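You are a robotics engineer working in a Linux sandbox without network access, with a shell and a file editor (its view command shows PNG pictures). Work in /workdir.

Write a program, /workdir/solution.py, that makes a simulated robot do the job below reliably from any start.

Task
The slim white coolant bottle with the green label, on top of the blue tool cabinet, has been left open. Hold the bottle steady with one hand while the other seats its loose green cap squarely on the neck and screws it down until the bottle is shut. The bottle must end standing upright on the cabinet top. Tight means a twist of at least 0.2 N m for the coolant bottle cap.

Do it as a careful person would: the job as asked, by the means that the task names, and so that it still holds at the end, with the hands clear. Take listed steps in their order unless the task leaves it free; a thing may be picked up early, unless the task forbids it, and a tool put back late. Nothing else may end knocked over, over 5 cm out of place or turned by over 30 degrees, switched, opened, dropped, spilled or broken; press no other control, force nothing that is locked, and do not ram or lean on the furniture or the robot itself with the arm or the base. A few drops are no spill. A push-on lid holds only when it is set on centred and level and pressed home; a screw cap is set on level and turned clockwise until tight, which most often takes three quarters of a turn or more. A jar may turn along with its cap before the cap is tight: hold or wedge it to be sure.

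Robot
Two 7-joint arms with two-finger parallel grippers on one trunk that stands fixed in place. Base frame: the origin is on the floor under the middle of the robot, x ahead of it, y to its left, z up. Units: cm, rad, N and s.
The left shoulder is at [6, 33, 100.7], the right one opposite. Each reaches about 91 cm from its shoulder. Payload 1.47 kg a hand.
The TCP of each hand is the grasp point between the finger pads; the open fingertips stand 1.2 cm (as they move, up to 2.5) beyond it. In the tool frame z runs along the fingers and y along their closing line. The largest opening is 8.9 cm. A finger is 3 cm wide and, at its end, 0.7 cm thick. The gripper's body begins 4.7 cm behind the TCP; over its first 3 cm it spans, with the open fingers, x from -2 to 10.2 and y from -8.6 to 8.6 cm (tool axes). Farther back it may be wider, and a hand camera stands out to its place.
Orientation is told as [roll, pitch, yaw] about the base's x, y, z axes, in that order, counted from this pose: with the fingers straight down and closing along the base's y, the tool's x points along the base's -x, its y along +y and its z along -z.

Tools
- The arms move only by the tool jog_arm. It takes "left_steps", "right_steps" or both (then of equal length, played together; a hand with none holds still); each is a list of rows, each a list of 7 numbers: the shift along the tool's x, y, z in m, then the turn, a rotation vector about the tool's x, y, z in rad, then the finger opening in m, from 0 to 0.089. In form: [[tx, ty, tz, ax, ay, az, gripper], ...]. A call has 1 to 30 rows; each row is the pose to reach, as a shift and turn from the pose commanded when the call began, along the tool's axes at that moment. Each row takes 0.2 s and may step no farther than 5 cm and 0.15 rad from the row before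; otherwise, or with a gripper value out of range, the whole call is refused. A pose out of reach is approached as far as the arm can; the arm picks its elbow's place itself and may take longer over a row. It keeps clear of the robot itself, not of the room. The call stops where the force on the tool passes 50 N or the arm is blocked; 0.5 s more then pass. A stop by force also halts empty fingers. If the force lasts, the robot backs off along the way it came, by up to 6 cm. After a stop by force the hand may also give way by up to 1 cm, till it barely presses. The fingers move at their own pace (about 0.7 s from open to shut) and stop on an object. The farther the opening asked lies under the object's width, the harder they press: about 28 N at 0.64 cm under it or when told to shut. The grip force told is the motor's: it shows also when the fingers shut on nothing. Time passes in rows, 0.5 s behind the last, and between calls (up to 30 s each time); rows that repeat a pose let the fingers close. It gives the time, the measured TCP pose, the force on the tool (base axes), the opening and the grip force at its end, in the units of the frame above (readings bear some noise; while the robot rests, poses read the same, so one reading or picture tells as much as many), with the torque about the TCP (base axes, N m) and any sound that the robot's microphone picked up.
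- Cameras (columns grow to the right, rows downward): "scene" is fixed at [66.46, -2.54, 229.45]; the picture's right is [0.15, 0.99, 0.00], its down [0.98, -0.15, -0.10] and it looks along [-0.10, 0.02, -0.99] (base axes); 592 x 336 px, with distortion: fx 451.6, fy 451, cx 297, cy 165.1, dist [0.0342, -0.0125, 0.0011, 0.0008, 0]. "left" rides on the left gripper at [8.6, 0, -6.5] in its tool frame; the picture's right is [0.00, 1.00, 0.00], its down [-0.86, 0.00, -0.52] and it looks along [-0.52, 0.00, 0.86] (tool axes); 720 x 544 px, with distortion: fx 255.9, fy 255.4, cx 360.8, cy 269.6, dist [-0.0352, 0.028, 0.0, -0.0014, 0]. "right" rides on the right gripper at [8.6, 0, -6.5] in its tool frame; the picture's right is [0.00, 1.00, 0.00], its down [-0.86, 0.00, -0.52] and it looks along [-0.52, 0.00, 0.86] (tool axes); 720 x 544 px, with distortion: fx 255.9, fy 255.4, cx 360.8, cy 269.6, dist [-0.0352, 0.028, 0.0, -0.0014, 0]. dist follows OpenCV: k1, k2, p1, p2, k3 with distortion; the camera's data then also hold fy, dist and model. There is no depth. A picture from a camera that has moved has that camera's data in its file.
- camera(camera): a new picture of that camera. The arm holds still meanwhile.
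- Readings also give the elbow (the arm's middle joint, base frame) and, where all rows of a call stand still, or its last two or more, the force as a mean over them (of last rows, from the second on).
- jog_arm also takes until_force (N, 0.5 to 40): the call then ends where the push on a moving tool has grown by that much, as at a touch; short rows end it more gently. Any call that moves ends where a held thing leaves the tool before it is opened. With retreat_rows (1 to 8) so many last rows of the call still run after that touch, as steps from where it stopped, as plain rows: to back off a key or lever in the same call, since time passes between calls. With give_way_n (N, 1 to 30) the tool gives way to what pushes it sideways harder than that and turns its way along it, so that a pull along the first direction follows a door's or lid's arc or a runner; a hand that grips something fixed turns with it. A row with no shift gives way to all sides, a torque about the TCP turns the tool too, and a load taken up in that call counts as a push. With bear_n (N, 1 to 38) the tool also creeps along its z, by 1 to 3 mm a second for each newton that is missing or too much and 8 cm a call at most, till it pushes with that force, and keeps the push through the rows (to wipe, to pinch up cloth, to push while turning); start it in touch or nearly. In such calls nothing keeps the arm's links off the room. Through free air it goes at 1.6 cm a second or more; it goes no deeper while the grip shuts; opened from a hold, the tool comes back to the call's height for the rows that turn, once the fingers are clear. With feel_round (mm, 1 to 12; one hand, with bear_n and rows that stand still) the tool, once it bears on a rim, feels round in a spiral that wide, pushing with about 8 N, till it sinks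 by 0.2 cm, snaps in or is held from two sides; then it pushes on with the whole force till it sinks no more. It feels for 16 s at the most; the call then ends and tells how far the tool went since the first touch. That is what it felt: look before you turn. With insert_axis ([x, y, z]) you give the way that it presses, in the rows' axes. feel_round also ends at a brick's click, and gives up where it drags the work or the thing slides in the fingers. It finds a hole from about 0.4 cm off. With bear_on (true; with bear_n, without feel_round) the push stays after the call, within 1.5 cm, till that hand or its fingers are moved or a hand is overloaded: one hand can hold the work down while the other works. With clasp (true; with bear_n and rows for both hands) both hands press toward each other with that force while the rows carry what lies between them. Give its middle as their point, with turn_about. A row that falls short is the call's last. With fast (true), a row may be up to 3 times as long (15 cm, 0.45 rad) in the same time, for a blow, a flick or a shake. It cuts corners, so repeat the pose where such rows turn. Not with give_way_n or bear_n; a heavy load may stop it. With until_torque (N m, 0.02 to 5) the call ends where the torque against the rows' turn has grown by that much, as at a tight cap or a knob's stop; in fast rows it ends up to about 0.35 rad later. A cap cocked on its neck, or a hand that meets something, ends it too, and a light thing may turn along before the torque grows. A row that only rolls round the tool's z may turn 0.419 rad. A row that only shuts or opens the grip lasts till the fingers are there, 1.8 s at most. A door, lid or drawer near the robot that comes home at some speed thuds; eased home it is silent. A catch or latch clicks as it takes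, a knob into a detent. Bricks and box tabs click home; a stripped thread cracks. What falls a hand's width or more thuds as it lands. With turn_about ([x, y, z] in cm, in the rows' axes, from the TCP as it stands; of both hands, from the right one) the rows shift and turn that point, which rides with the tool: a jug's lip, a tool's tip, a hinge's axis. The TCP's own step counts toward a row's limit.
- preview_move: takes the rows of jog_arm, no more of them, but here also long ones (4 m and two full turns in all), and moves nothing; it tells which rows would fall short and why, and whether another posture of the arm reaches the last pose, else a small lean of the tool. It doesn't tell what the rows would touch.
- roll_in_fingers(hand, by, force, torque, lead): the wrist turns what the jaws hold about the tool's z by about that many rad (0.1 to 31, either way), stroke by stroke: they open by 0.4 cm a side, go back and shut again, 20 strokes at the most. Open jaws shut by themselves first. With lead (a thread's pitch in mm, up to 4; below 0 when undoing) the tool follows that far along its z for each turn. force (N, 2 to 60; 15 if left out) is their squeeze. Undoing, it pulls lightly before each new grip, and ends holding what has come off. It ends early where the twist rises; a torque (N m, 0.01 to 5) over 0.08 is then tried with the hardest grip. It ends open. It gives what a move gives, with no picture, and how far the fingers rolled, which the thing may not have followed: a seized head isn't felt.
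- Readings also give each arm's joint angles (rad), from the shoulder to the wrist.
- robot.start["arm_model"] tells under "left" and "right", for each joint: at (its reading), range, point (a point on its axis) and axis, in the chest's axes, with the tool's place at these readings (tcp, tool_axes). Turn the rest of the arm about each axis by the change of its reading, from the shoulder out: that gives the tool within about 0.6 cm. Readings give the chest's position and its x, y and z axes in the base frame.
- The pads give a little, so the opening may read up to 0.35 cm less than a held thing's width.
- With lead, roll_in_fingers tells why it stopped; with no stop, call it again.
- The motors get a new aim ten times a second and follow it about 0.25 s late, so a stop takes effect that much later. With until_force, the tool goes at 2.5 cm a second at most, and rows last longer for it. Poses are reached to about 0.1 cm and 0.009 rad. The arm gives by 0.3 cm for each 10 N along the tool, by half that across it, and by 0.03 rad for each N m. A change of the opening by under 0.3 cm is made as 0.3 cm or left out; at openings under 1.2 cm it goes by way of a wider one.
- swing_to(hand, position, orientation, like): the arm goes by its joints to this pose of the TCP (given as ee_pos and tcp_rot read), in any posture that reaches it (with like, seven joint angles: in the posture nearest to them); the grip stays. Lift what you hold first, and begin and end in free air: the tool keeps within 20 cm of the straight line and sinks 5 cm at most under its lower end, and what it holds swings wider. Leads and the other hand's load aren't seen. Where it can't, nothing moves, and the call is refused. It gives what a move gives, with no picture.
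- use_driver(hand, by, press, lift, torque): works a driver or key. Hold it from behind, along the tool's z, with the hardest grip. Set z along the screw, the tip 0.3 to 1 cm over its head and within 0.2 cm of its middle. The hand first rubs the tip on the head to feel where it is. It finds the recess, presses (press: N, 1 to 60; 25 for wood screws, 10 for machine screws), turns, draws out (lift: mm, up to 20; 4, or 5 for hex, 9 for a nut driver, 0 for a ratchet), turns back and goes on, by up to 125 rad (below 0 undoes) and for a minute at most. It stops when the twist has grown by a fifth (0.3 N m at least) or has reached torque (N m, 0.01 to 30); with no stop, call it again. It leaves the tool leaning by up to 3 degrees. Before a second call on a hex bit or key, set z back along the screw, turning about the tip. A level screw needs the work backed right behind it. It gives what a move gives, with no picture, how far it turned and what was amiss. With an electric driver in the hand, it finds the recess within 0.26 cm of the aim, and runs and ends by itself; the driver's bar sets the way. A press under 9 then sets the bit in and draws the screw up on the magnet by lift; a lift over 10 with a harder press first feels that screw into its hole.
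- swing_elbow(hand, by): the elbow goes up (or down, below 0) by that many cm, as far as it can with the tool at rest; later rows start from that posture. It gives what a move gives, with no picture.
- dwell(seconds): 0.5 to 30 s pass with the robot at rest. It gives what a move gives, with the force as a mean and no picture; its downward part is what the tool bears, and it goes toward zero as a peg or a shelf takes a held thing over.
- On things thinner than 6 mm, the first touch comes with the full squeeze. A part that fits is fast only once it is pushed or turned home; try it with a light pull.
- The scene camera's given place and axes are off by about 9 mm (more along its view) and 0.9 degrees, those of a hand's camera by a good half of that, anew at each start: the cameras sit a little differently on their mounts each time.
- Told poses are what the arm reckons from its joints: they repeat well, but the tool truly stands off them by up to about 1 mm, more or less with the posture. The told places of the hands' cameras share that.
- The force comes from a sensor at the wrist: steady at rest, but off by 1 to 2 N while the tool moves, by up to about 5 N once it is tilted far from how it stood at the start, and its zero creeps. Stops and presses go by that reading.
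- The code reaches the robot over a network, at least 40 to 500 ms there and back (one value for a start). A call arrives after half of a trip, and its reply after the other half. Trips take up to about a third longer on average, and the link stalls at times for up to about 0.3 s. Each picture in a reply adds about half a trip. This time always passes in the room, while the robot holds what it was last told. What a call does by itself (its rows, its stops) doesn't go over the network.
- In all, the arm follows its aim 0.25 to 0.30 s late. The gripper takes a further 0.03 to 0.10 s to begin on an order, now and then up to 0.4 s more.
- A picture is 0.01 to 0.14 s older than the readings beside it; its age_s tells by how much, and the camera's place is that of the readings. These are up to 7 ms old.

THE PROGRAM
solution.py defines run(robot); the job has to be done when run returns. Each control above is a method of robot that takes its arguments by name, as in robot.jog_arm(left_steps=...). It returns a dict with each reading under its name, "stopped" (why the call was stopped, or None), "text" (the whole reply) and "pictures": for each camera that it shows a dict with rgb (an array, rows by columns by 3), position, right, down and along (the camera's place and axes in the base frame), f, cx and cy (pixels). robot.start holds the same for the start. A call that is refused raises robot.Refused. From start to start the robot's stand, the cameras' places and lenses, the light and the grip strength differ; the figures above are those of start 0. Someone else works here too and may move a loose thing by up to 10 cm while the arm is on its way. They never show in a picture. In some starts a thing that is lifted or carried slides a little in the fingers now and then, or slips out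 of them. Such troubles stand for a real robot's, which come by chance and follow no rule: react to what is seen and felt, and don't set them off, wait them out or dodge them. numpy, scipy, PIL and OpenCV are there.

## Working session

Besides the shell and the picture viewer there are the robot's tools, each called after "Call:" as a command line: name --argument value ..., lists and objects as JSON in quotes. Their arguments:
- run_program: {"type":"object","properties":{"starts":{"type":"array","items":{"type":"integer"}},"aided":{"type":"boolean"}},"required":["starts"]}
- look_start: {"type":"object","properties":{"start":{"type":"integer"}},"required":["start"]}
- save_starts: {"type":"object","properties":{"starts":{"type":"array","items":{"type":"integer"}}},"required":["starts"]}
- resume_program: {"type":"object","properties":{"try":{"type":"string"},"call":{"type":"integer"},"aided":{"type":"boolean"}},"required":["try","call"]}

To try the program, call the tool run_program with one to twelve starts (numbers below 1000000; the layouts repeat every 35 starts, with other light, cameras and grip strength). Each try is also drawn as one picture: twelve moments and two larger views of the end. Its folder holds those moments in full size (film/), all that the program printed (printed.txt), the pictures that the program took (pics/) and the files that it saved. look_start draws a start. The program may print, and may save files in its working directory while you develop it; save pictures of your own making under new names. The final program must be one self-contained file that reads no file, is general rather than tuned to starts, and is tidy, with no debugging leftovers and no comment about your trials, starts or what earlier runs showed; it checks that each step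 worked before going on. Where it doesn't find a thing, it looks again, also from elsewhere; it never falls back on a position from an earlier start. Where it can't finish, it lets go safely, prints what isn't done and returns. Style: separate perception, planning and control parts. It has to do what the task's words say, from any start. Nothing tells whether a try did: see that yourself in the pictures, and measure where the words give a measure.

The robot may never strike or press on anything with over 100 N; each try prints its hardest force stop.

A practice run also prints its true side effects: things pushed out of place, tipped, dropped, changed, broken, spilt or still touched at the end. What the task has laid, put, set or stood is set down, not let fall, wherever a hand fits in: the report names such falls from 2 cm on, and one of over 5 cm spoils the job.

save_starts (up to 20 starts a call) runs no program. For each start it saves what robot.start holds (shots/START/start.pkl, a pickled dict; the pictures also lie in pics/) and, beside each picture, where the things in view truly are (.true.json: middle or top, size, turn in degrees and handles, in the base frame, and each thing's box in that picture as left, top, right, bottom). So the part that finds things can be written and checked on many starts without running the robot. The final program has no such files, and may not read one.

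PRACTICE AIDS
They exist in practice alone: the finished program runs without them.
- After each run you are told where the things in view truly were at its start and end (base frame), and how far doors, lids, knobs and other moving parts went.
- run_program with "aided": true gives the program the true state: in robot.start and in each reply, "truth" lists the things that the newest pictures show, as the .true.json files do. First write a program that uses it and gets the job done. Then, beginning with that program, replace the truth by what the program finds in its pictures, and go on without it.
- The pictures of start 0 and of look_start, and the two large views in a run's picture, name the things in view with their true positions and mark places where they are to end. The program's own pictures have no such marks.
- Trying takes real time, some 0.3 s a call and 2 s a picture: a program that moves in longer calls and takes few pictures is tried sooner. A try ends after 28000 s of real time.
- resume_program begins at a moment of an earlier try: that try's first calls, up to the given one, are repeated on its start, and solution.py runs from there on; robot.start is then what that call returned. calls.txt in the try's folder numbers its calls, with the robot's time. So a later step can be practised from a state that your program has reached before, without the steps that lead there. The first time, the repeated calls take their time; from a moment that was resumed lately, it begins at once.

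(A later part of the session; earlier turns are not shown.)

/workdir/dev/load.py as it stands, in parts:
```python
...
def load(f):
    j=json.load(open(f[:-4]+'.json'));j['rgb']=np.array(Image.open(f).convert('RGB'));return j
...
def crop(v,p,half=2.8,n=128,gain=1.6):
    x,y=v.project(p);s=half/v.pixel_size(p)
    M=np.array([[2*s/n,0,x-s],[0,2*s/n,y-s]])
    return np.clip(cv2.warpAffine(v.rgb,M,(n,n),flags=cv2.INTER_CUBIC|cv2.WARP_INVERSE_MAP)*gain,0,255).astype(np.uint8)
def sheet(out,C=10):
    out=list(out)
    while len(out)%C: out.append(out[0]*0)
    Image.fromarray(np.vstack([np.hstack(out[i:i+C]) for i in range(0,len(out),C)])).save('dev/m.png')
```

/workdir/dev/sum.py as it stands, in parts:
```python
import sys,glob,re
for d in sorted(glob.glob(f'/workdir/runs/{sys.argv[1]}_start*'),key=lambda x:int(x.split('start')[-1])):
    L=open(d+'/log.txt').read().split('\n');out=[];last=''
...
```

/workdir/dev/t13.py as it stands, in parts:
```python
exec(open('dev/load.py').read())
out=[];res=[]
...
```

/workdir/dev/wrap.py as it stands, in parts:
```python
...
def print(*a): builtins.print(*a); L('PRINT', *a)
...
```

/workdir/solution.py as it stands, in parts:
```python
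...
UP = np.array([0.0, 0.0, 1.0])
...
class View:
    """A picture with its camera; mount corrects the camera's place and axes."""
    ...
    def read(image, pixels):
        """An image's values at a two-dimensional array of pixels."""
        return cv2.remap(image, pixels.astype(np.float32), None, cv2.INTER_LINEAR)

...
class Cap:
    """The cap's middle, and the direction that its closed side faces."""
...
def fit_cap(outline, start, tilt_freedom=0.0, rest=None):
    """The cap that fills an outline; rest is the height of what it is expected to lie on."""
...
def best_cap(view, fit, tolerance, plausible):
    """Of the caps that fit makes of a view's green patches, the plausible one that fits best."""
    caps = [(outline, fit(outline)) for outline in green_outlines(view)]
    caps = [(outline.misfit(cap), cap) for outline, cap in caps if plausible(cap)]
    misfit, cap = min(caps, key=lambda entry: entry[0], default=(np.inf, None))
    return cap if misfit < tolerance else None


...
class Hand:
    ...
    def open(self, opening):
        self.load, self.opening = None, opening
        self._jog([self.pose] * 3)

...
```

View /workdir/runs/027_start5355/film.png

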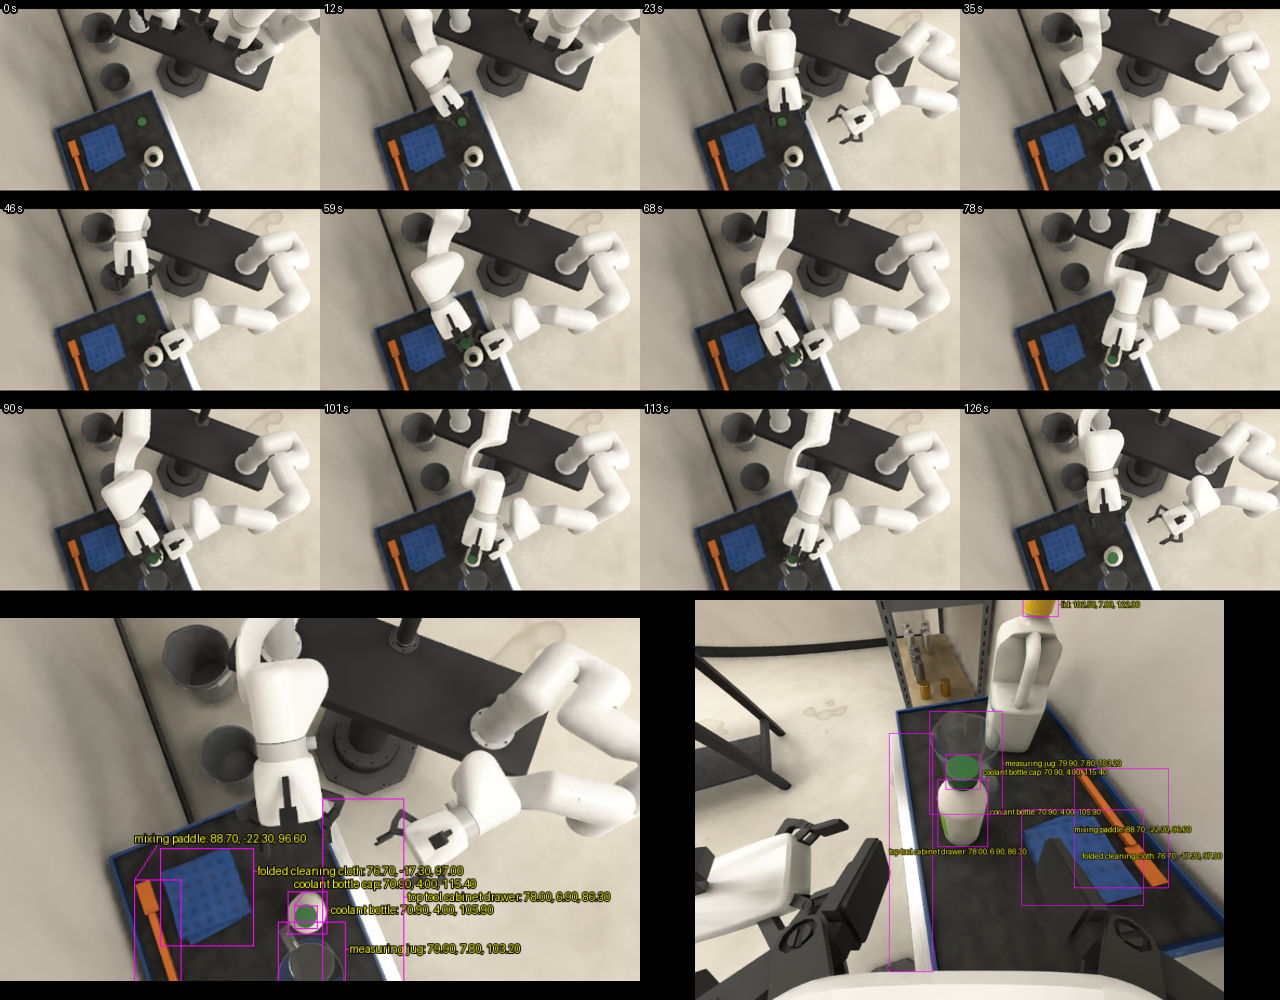

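```bash
cd /workdir && cat > dev/ends.py <<'E'
exec(open('dev/load.py').read())
out=[]
for d in sorted(glob.glob(f'runs/{sys.argv[1]}_start*'),key=lambda x:int(x.split('start')[-1])):
    f=sorted(glob.glob(d+'/pics/*_left.png'))[-1]
    v=View(load(f))
    c=best_cap(v,lambda o:fit_cap(o,Cap(o.guess,UP),0.3),0.15,lambda c:abs(c.centre[2]-115.4)<3)
    im=crop(v,c.centre-UP*8.5,15,300,1.0).copy()
    cv2.putText(im,d.split('start')[-1],(4,18),0,0.6,(255,0,0),2)
    print(d,'tilt %.1f deg'%np.degrees(np.arccos(abs(c.axis[2]))))
    out.append(im)
sheet(out,4)
E
python3 dev/ends.py 027; cmp solution.py runs/027_start1001/solution.py && echo same
```

```text
runs/027_start1001 tilt 0.5 deg
runs/027_start2017 tilt 0.8 deg
runs/027_start3130 tilt 1.1 deg
runs/027_start4242 tilt 0.6 deg
runs/027_start5355 tilt 0.3 deg
runs/027_start6468 tilt 1.8 deg
runs/027_start7571 tilt 0.7 deg
runs/027_start8684 tilt 0.3 deg
runs/027_start9797 tilt 2.4 deg
runs/027_start10810 tilt 1.0 deg
runs/027_start11923 tilt 0.5 deg
runs/027_start13036 tilt 0.8 deg
same
```

View /workdir/dev/m.png

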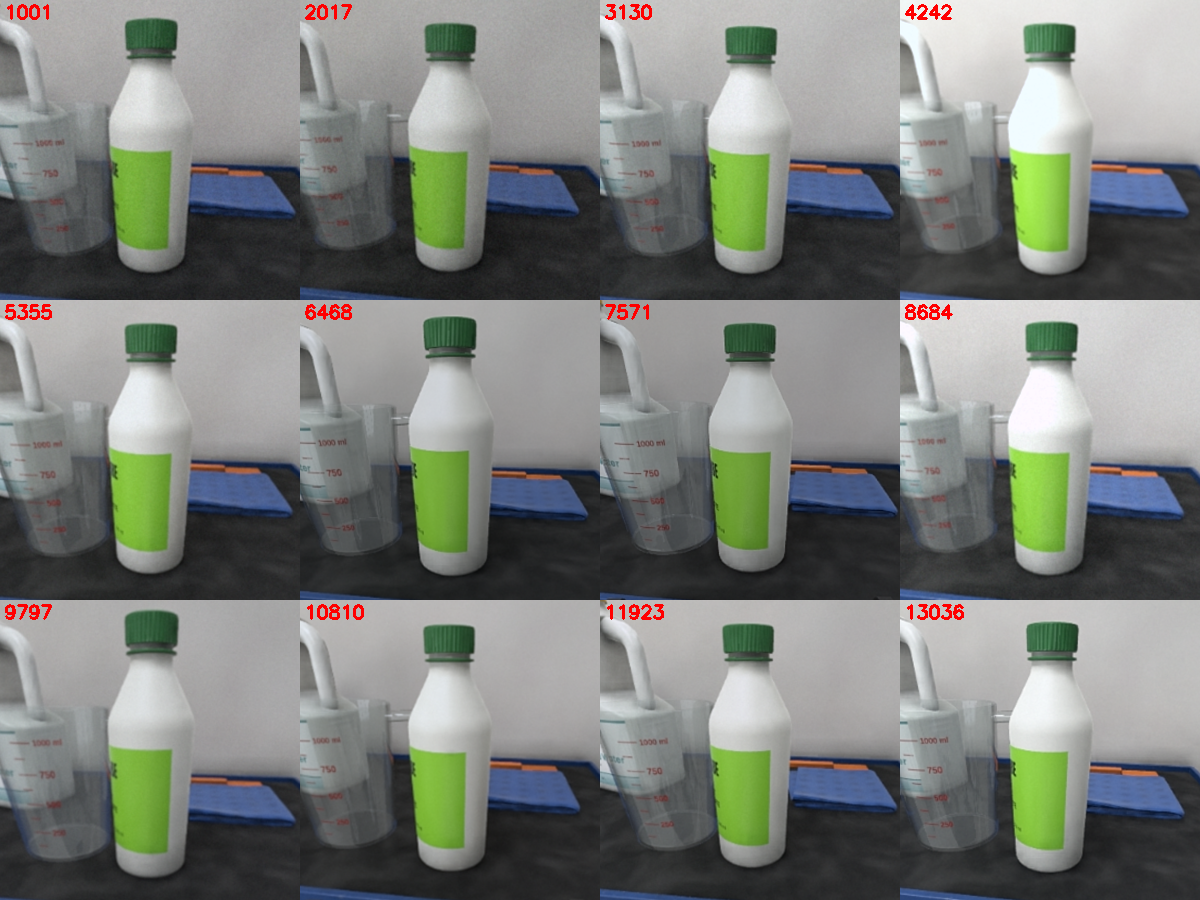

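Call:
run_program --starts '[20414,31527,42639,53741,64858,75962,86073,97185,108296,219307,430419,851523]'

```text
start 20414: the program ran to its end; ended at 108 s after 71 calls; force stops 0; side effects: none; picture: runs/028_start20414/film.png
truly, at the start (base frame, cm): coolant bottle middle [70.9, 4.1, 105.9], turned 135.0 degrees; coolant bottle cap middle [60.1, -6.4, 96.8], turned 135.0 degrees
truly, at the end (base frame, cm): coolant bottle middle [70.9, 4.2, 105.9], turned 133.0 degrees; coolant bottle cap middle [70.9, 4.2, 115.4], turned -130.0 degrees; measuring jug middle [79.9, 7.8, 103.2], turned -125.0 degrees; top tool cabinet drawer middle [78.0, 6.9, 86.3], slid to 0.0 (shut 0.0, open 37.5); folded cleaning cloth middle [76.7, -17.3, 97.0], turned 135.0 degrees; second tool cabinet drawer middle [78.0, 6.9, 75.5], slid to 0.0 (shut 0.0, open 37.5); lid middle [102.5, 7.8, 122.0], turned -155.0 degrees; mixing paddle middle [88.7, -22.3, 96.6], turned -135.0 degrees
truly, parts that move: top tool cabinet drawer slides from 0 (shut) to 375 (open) mm: 0 at the start, 0 to 0 on the way, 0 at the end; second tool cabinet drawer slides from 0 (shut) to 375 (open) mm: 0 at the start, 0 to 0 on the way, 0 at the end; third tool cabinet drawer slides from 0 (shut) to 375 (open) mm: 0 at the start, 0 to 0 on the way, 0 at the end
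The bottle is shut: 0.74 turns, twist 0.36 N m.

start 31527: the program ran to its end; ended at 113 s after 70 calls; force stops 0; side effects: none; picture: runs/028_start31527/film.png
truly, at the start (base frame, cm): coolant bottle middle [74.4, 7.6, 105.9], turned 135.0 degrees; coolant bottle cap middle [63.6, -2.8, 96.8], turned 135.0 degrees
truly, at the end (base frame, cm): coolant bottle middle [74.4, 7.6, 105.9], turned 131.0 degrees; coolant bottle cap middle [74.4, 7.6, 115.4], turned -133.0 degrees; measuring jug middle [83.4, 11.3, 103.2], turned -125.0 degrees; top tool cabinet drawer middle [81.5, 10.4, 86.3], slid to 0.0 (shut 0.0, open 37.5); folded cleaning cloth middle [80.3, -13.8, 97.0], turned 135.0 degrees; second tool cabinet drawer middle [81.5, 10.4, 75.5], slid to 0.0 (shut 0.0, open 37.5); lid middle [106.1, 11.3, 122.0], turned -155.0 degrees; mixing paddle middle [92.3, -18.7, 96.6], turned -135.0 degrees
truly, parts that move: top tool cabinet drawer slides from 0 (shut) to 375 (open) mm: 0 at the start, 0 to 0 on the way, 0 at the end; second tool cabinet drawer slides from 0 (shut) to 375 (open) mm: 0 at the start, 0 to 0 on the way, 0 at the end; third tool cabinet drawer slides from 0 (shut) to 375 (open) mm: 0 at the start, 0 to 0 on the way, 0 at the end
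The bottle is shut: 0.75 turns, twist 0.37 N m.

start 42639: the program ran to its end; ended at 136 s after 70 calls; force stops 0; side effects: none; picture: runs/028_start42639/film.png
truly, at the start (base frame, cm): coolant bottle middle [70.9, 4.1, 105.9], turned 135.0 degrees; coolant bottle cap middle [60.1, -6.4, 96.8], turned 135.0 degrees
truly, at the end (base frame, cm): coolant bottle middle [70.9, 3.9, 105.9], turned 131.0 degrees; coolant bottle cap middle [70.9, 3.9, 115.4], turned -128.0 degrees; measuring jug middle [79.9, 7.8, 103.2], turned -125.0 degrees; top tool cabinet drawer middle [78.0, 6.9, 86.3], slid to 0.0 (shut 0.0, open 37.5); folded cleaning cloth middle [76.7, -17.3, 97.0], turned 135.0 degrees; second tool cabinet drawer middle [78.0, 6.9, 75.5], slid to 0.0 (shut 0.0, open 37.5); mixing paddle middle [88.7, -22.3, 96.6], turned -135.0 degrees; lid middle [102.5, 7.8, 122.0], turned -155.0 degrees
truly, parts that move: top tool cabinet drawer slides from 0 (shut) to 375 (open) mm: 0 at the start, 0 to 0 on the way, 0 at the end; second tool cabinet drawer slides from 0 (shut) to 375 (open) mm: 0 at the start, 0 to 0 on the way, 0 at the end; third tool cabinet drawer slides from 0 (shut) to 375 (open) mm: 0 at the start, 0 to 0 on the way, 0 at the end
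The bottle is shut: 0.73 turns, twist 0.30 N m.

start 53741: the program ran to its end; ended at 180 s after 92 calls; force stops 0; side effects: none; picture: runs/028_start53741/film.png
truly, at the start (base frame, cm): coolant bottle middle [78.0, 11.2, 105.9], turned 135.0 degrees
truly, at the end (base frame, cm): coolant bottle middle [76.4, 9.9, 105.9], turned 129.0 degrees; coolant bottle cap middle [76.4, 9.9, 115.4], turned -162.0 degrees; measuring jug middle [87.0, 14.8, 103.2], turned -125.0 degrees; top tool cabinet drawer middle [85.0, 14.0, 86.3], slid to 0.0 (shut 0.0, open 37.5); folded cleaning cloth middle [83.8, -10.3, 97.0], turned 135.0 degrees; second tool cabinet drawer middle [85.0, 14.0, 75.5], slid to 0.0 (shut 0.0, open 37.5); mixing paddle middle [95.8, -15.2, 96.6], turned -135.0 degrees; lid middle [109.6, 14.8, 122.0], turned -155.0 degrees
truly, parts that move: top tool cabinet drawer slides from 0 (shut) to 375 (open) mm: 0 at the start, 0 to 0 on the way, 0 at the end; second tool cabinet drawer slides from 0 (shut) to 375 (open) mm: 0 at the start, 0 to 0 on the way, 0 at the end; third tool cabinet drawer slides from 0 (shut) to 375 (open) mm: 0 at the start, 0 to 0 on the way, 0 at the end
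Setback: what the right hand held slipped out.
The bottle is shut: 0.75 turns, twist 0.36 N m.

start 64858: the program ran to its end; ended at 121 s after 70 calls; force stops 0; side effects: none; picture: runs/028_start64858/film.png
truly, at the start (base frame, cm): coolant bottle middle [70.9, 4.1, 105.9], turned 135.0 degrees; coolant bottle cap middle [60.1, -6.4, 96.8], turned 135.0 degrees
truly, at the end (base frame, cm): coolant bottle middle [70.9, 3.9, 105.9], turned 132.0 degrees; coolant bottle cap middle [70.9, 3.9, 115.4], turned -129.0 degrees; measuring jug middle [79.9, 7.8, 103.2], turned -125.0 degrees; top tool cabinet drawer middle [78.0, 6.9, 86.3], slid to 0.0 (shut 0.0, open 37.5); folded cleaning cloth middle [76.7, -17.3, 97.0], turned 135.0 degrees; second tool cabinet drawer middle [78.0, 6.9, 75.5], slid to 0.0 (shut 0.0, open 37.5); mixing paddle middle [88.7, -22.3, 96.6], turned -135.0 degrees; lid middle [102.5, 7.8, 122.0], turned -155.0 degrees
truly, parts that move: top tool cabinet drawer slides from 0 (shut) to 375 (open) mm: 0 at the start, 0 to 0 on the way, 0 at the end; second tool cabinet drawer slides from 0 (shut) to 375 (open) mm: 0 at the start, 0 to 0 on the way, 0 at the end; third tool cabinet drawer slides from 0 (shut) to 375 (open) mm: 0 at the start, 0 to 0 on the way, 0 at the end
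The bottle is shut: 0.74 turns, twist 0.32 N m.

start 75962: the program ran to its end; ended at 106 s after 69 calls; force stops 0; side effects: none; picture: runs/028_start75962/film.png
truly, at the start (base frame, cm): coolant bottle middle [70.9, 4.1, 105.9], turned 135.0 degrees; coolant bottle cap middle [60.1, -6.4, 96.8], turned 135.0 degrees
truly, at the end (base frame, cm): coolant bottle middle [71.1, 4.2, 105.9], turned 135.0 degrees; coolant bottle cap middle [71.1, 4.2, 115.4], turned -129.0 degrees; measuring jug middle [79.9, 7.8, 103.2], turned -125.0 degrees; top tool cabinet drawer middle [78.0, 6.9, 86.3], slid to 0.0 (shut 0.0, open 37.5); folded cleaning cloth middle [76.7, -17.3, 97.0], turned 135.0 degrees; second tool cabinet drawer middle [78.0, 6.9, 75.5], slid to 0.0 (shut 0.0, open 37.5); lid middle [102.5, 7.8, 122.0], turned -155.0 degrees; mixing paddle middle [88.7, -22.3, 96.6], turned -135.0 degrees
truly, parts that move: top tool cabinet drawer slides from 0 (shut) to 375 (open) mm: 0 at the start, 0 to 0 on the way, 0 at the end; second tool cabinet drawer slides from 0 (shut) to 375 (open) mm: 0 at the start, 0 to 0 on the way, 0 at the end; third tool cabinet drawer slides from 0 (shut) to 375 (open) mm: 0 at the start, 0 to 0 on the way, 0 at the end
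The bottle is shut: 0.73 turns, twist 0.32 N m.

start 86073: the program ran to its end; ended at 106 s after 71 calls; force stops 0; side effects: none; picture: runs/028_start86073/film.png
truly, at the start (base frame, cm): coolant bottle middle [74.4, 7.6, 105.9], turned 135.0 degrees
truly, at the end (base frame, cm): coolant bottle middle [74.3, 7.5, 105.9], turned 133.0 degrees; coolant bottle cap middle [74.3, 7.5, 115.4], turned -133.0 degrees; measuring jug middle [83.4, 11.3, 103.2], turned -125.0 degrees; top tool cabinet drawer middle [81.5, 10.4, 86.3], slid to 0.0 (shut 0.0, open 37.5); folded cleaning cloth middle [80.3, -13.8, 97.0], turned 135.0 degrees; second tool cabinet drawer middle [81.5, 10.4, 75.5], slid to 0.0 (shut 0.0, open 37.5); mixing paddle middle [92.3, -18.7, 96.6], turned -135.0 degrees; lid middle [106.1, 11.3, 122.0], turned -155.0 degrees
truly, parts that move: top tool cabinet drawer slides from 0 (shut) to 375 (open) mm: 0 at the start, 0 to 0 on the way, 0 at the end; second tool cabinet drawer slides from 0 (shut) to 375 (open) mm: 0 at the start, 0 to 0 on the way, 0 at the end; third tool cabinet drawer slides from 0 (shut) to 375 (open) mm: 0 at the start, 0 to 0 on the way, 0 at the end
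The bottle is shut: 0.75 turns, twist 0.37 N m.

start 97185: the program ran to its end; ended at 108 s after 70 calls; force stops 0; side effects: none; picture: runs/028_start97185/film.png
truly, at the start (base frame, cm): coolant bottle middle [74.4, 7.6, 105.9], turned 135.0 degrees; coolant bottle cap middle [63.6, -2.8, 96.8], turned 135.0 degrees
truly, at the end (base frame, cm): coolant bottle middle [74.4, 7.6, 105.9], turned 132.0 degrees; coolant bottle cap middle [74.4, 7.6, 115.4], turned -126.0 degrees; measuring jug middle [83.4, 11.3, 103.2], turned -125.0 degrees; top tool cabinet drawer middle [81.5, 10.4, 86.3], slid to 0.0 (shut 0.0, open 37.5); folded cleaning cloth middle [80.3, -13.8, 97.0], turned 135.0 degrees; second tool cabinet drawer middle [81.5, 10.4, 75.5], slid to 0.0 (shut 0.0, open 37.5); mixing paddle middle [92.3, -18.7, 96.6], turned -135.0 degrees; lid middle [106.1, 11.3, 122.0], turned -155.0 degrees
truly, parts that move: top tool cabinet drawer slides from 0 (shut) to 375 (open) mm: 0 at the start, 0 to 0 on the way, 0 at the end; second tool cabinet drawer slides from 0 (shut) to 375 (open) mm: 0 at the start, 0 to 0 on the way, 0 at the end; third tool cabinet drawer slides from 0 (shut) to 375 (open) mm: 0 at the start, 0 to 0 on the way, 0 at the end
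The bottle is shut: 0.75 turns, twist 0.37 N m.

start 108296: the program ran to its end; ended at 122 s after 71 calls; force stops 0; side effects: none; picture: runs/028_start108296/film.png
truly, at the start (base frame, cm): coolant bottle middle [70.9, 4.1, 105.9], turned 135.0 degrees; coolant bottle cap middle [60.1, -6.4, 96.8], turned 135.0 degrees
truly, at the end (base frame, cm): coolant bottle middle [70.7, 3.8, 105.9], turned 131.0 degrees; coolant bottle cap middle [70.7, 3.8, 115.4], turned -134.0 degrees; measuring jug middle [79.9, 7.8, 103.2], turned -125.0 degrees; top tool cabinet drawer middle [78.0, 6.9, 86.3], slid to 0.0 (shut 0.0, open 37.5); folded cleaning cloth middle [76.7, -17.3, 97.0], turned 135.0 degrees; second tool cabinet drawer middle [78.0, 6.9, 75.5], slid to 0.0 (shut 0.0, open 37.5); mixing paddle middle [88.7, -22.3, 96.6], turned -135.0 degrees; lid middle [102.5, 7.8, 122.0], turned -155.0 degrees
truly, parts that move: top tool cabinet drawer slides from 0 (shut) to 375 (open) mm: 0 at the start, 0 to 0 on the way, 0 at the end; second tool cabinet drawer slides from 0 (shut) to 375 (open) mm: 0 at the start, 0 to 0 on the way, 0 at the end; third tool cabinet drawer slides from 0 (shut) to 375 (open) mm: 0 at the start, 0 to 0 on the way, 0 at the end
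The bottle is shut: 0.75 turns, twist 0.37 N m.

start 219307: the program ran to its end; ended at 116 s after 69 calls; force stops 0; side effects: none; picture: runs/028_start219307/film.png
truly, at the start (base frame, cm): coolant bottle middle [74.4, 7.6, 105.9], turned 135.0 degrees
truly, at the end (base frame, cm): coolant bottle middle [74.5, 7.7, 105.9], turned 134.0 degrees; coolant bottle cap middle [74.5, 7.7, 115.4], turned -133.0 degrees; measuring jug middle [83.4, 11.3, 103.2], turned -125.0 degrees; top tool cabinet drawer middle [81.5, 10.4, 86.3], slid to 0.0 (shut 0.0, open 37.5); folded cleaning cloth middle [80.3, -13.8, 97.0], turned 135.0 degrees; second tool cabinet drawer middle [81.5, 10.4, 75.5], slid to 0.0 (shut 0.0, open 37.5); mixing paddle middle [92.3, -18.7, 96.6], turned -135.0 degrees; lid middle [106.1, 11.3, 122.0], turned -155.0 degrees
truly, parts that move: top tool cabinet drawer slides from 0 (shut) to 375 (open) mm: 0 at the start, 0 to 0 on the way, 0 at the end; second tool cabinet drawer slides from 0 (shut) to 375 (open) mm: 0 at the start, 0 to 0 on the way, 0 at the end; third tool cabinet drawer slides from 0 (shut) to 375 (open) mm: 0 at the start, 0 to 0 on the way, 0 at the end
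The bottle is shut: 0.75 turns, twist 0.33 N m.

start 430419: the program ran to its end; ended at 238 s after 146 calls; force stops 0; side effects: none; picture: runs/028_start430419/film.png
truly, at the start (base frame, cm): coolant bottle middle [78.0, 11.2, 105.9], turned 135.0 degrees
truly, at the end (base frame, cm): coolant bottle middle [76.3, 10.3, 105.9], turned 131.0 degrees; coolant bottle cap middle [76.3, 10.3, 115.4], turned -20.0 degrees; measuring jug middle [87.0, 14.8, 103.2], turned -125.0 degrees; top tool cabinet drawer middle [85.0, 14.0, 86.3], slid to 0.0 (shut 0.0, open 37.5); folded cleaning cloth middle [83.8, -10.3, 97.0], turned 135.0 degrees; second tool cabinet drawer middle [85.0, 14.0, 75.5], slid to 0.0 (shut 0.0, open 37.5); mixing paddle middle [95.8, -15.2, 96.6], turned -135.0 degrees; lid middle [109.6, 14.8, 122.0], turned -155.0 degrees
truly, parts that move: top tool cabinet drawer slides from 0 (shut) to 375 (open) mm: 0 at the start, 0 to 0 on the way, 0 at the end; second tool cabinet drawer slides from 0 (shut) to 375 (open) mm: 0 at the start, 0 to 0 on the way, 0 at the end; third tool cabinet drawer slides from 0 (shut) to 375 (open) mm: 0 at the start, 0 to 0 on the way, 0 at the end
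Setback: what the right hand held slipped out.
The bottle is shut: 0.75 turns, twist 0.35 N m.

start 851523: the program ran to its end; ended at 124 s after 71 calls; force stops 0; side effects: none; picture: runs/028_start851523/film.png
truly, at the start (base frame, cm): coolant bottle middle [74.4, 7.6, 105.9], turned 135.0 degrees
truly, at the end (base frame, cm): coolant bottle middle [74.5, 7.8, 105.9], turned 133.0 degrees; coolant bottle cap middle [74.5, 7.8, 115.4], turned -132.0 degrees; measuring jug middle [83.4, 11.3, 103.2], turned -125.0 degrees; top tool cabinet drawer middle [81.5, 10.4, 86.3], slid to 0.0 (shut 0.0, open 37.5); folded cleaning cloth middle [80.3, -13.8, 97.0], turned 135.0 degrees; second tool cabinet drawer middle [81.5, 10.4, 75.5], slid to 0.0 (shut 0.0, open 37.5); mixing paddle middle [92.3, -18.7, 96.6], turned -135.0 degrees; lid middle [106.1, 11.3, 122.0], turned -155.0 degrees
truly, parts that move: top tool cabinet drawer slides from 0 (shut) to 375 (open) mm: 0 at the start, 0 to 0 on the way, 0 at the end; second tool cabinet drawer slides from 0 (shut) to 375 (open) mm: 0 at the start, 0 to 0 on the way, 0 at the end; third tool cabinet drawer slides from 0 (shut) to 375 (open) mm: 0 at the start, 0 to 0 on the way, 0 at the end
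The bottle is shut: 0.75 turns, twist 0.34 N m.
```

```bash
cd /workdir && python3 dev/ends.py 028; cmp solution.py runs/028_start20414/solution.py && cmp solution.py runs/027_start1001/solution.py && echo same; grep -h "shut:" runs/02[78]_start*/printed.txt | awk '{print $8}' | sort | sed -n '1p;$p'; grep -c Setback runs/02[78]_start*/printed.txt | grep -v ':0'
```

```text
runs/028_start20414 tilt 1.7 deg
runs/028_start31527 tilt 1.0 deg
runs/028_start42639 tilt 0.4 deg
runs/028_start53741 tilt 1.4 deg
runs/028_start64858 tilt 0.3 deg
runs/028_start75962 tilt 1.0 deg
runs/028_start86073 tilt 0.7 deg
runs/028_start97185 tilt 2.2 deg
runs/028_start108296 tilt 1.4 deg
runs/028_start219307 tilt 0.8 deg
runs/028_start430419 tilt 0.2 deg
runs/028_start851523 tilt 0.8 deg
same
0.30
0.42
runs/027_start5355/printed.txt:1
runs/028_start430419/printed.txt:1
runs/028_start53741/printed.txt:1
```

View /workdir/dev/m.png

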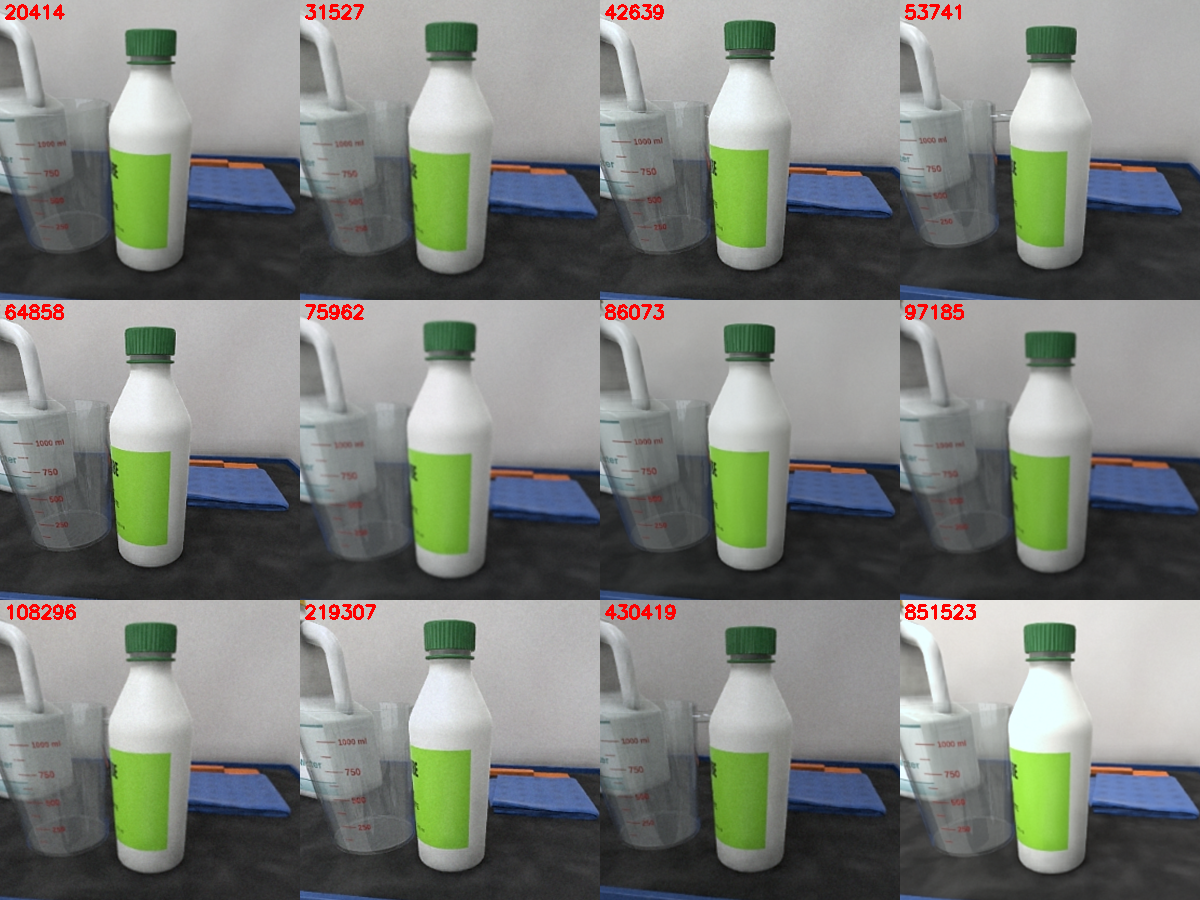

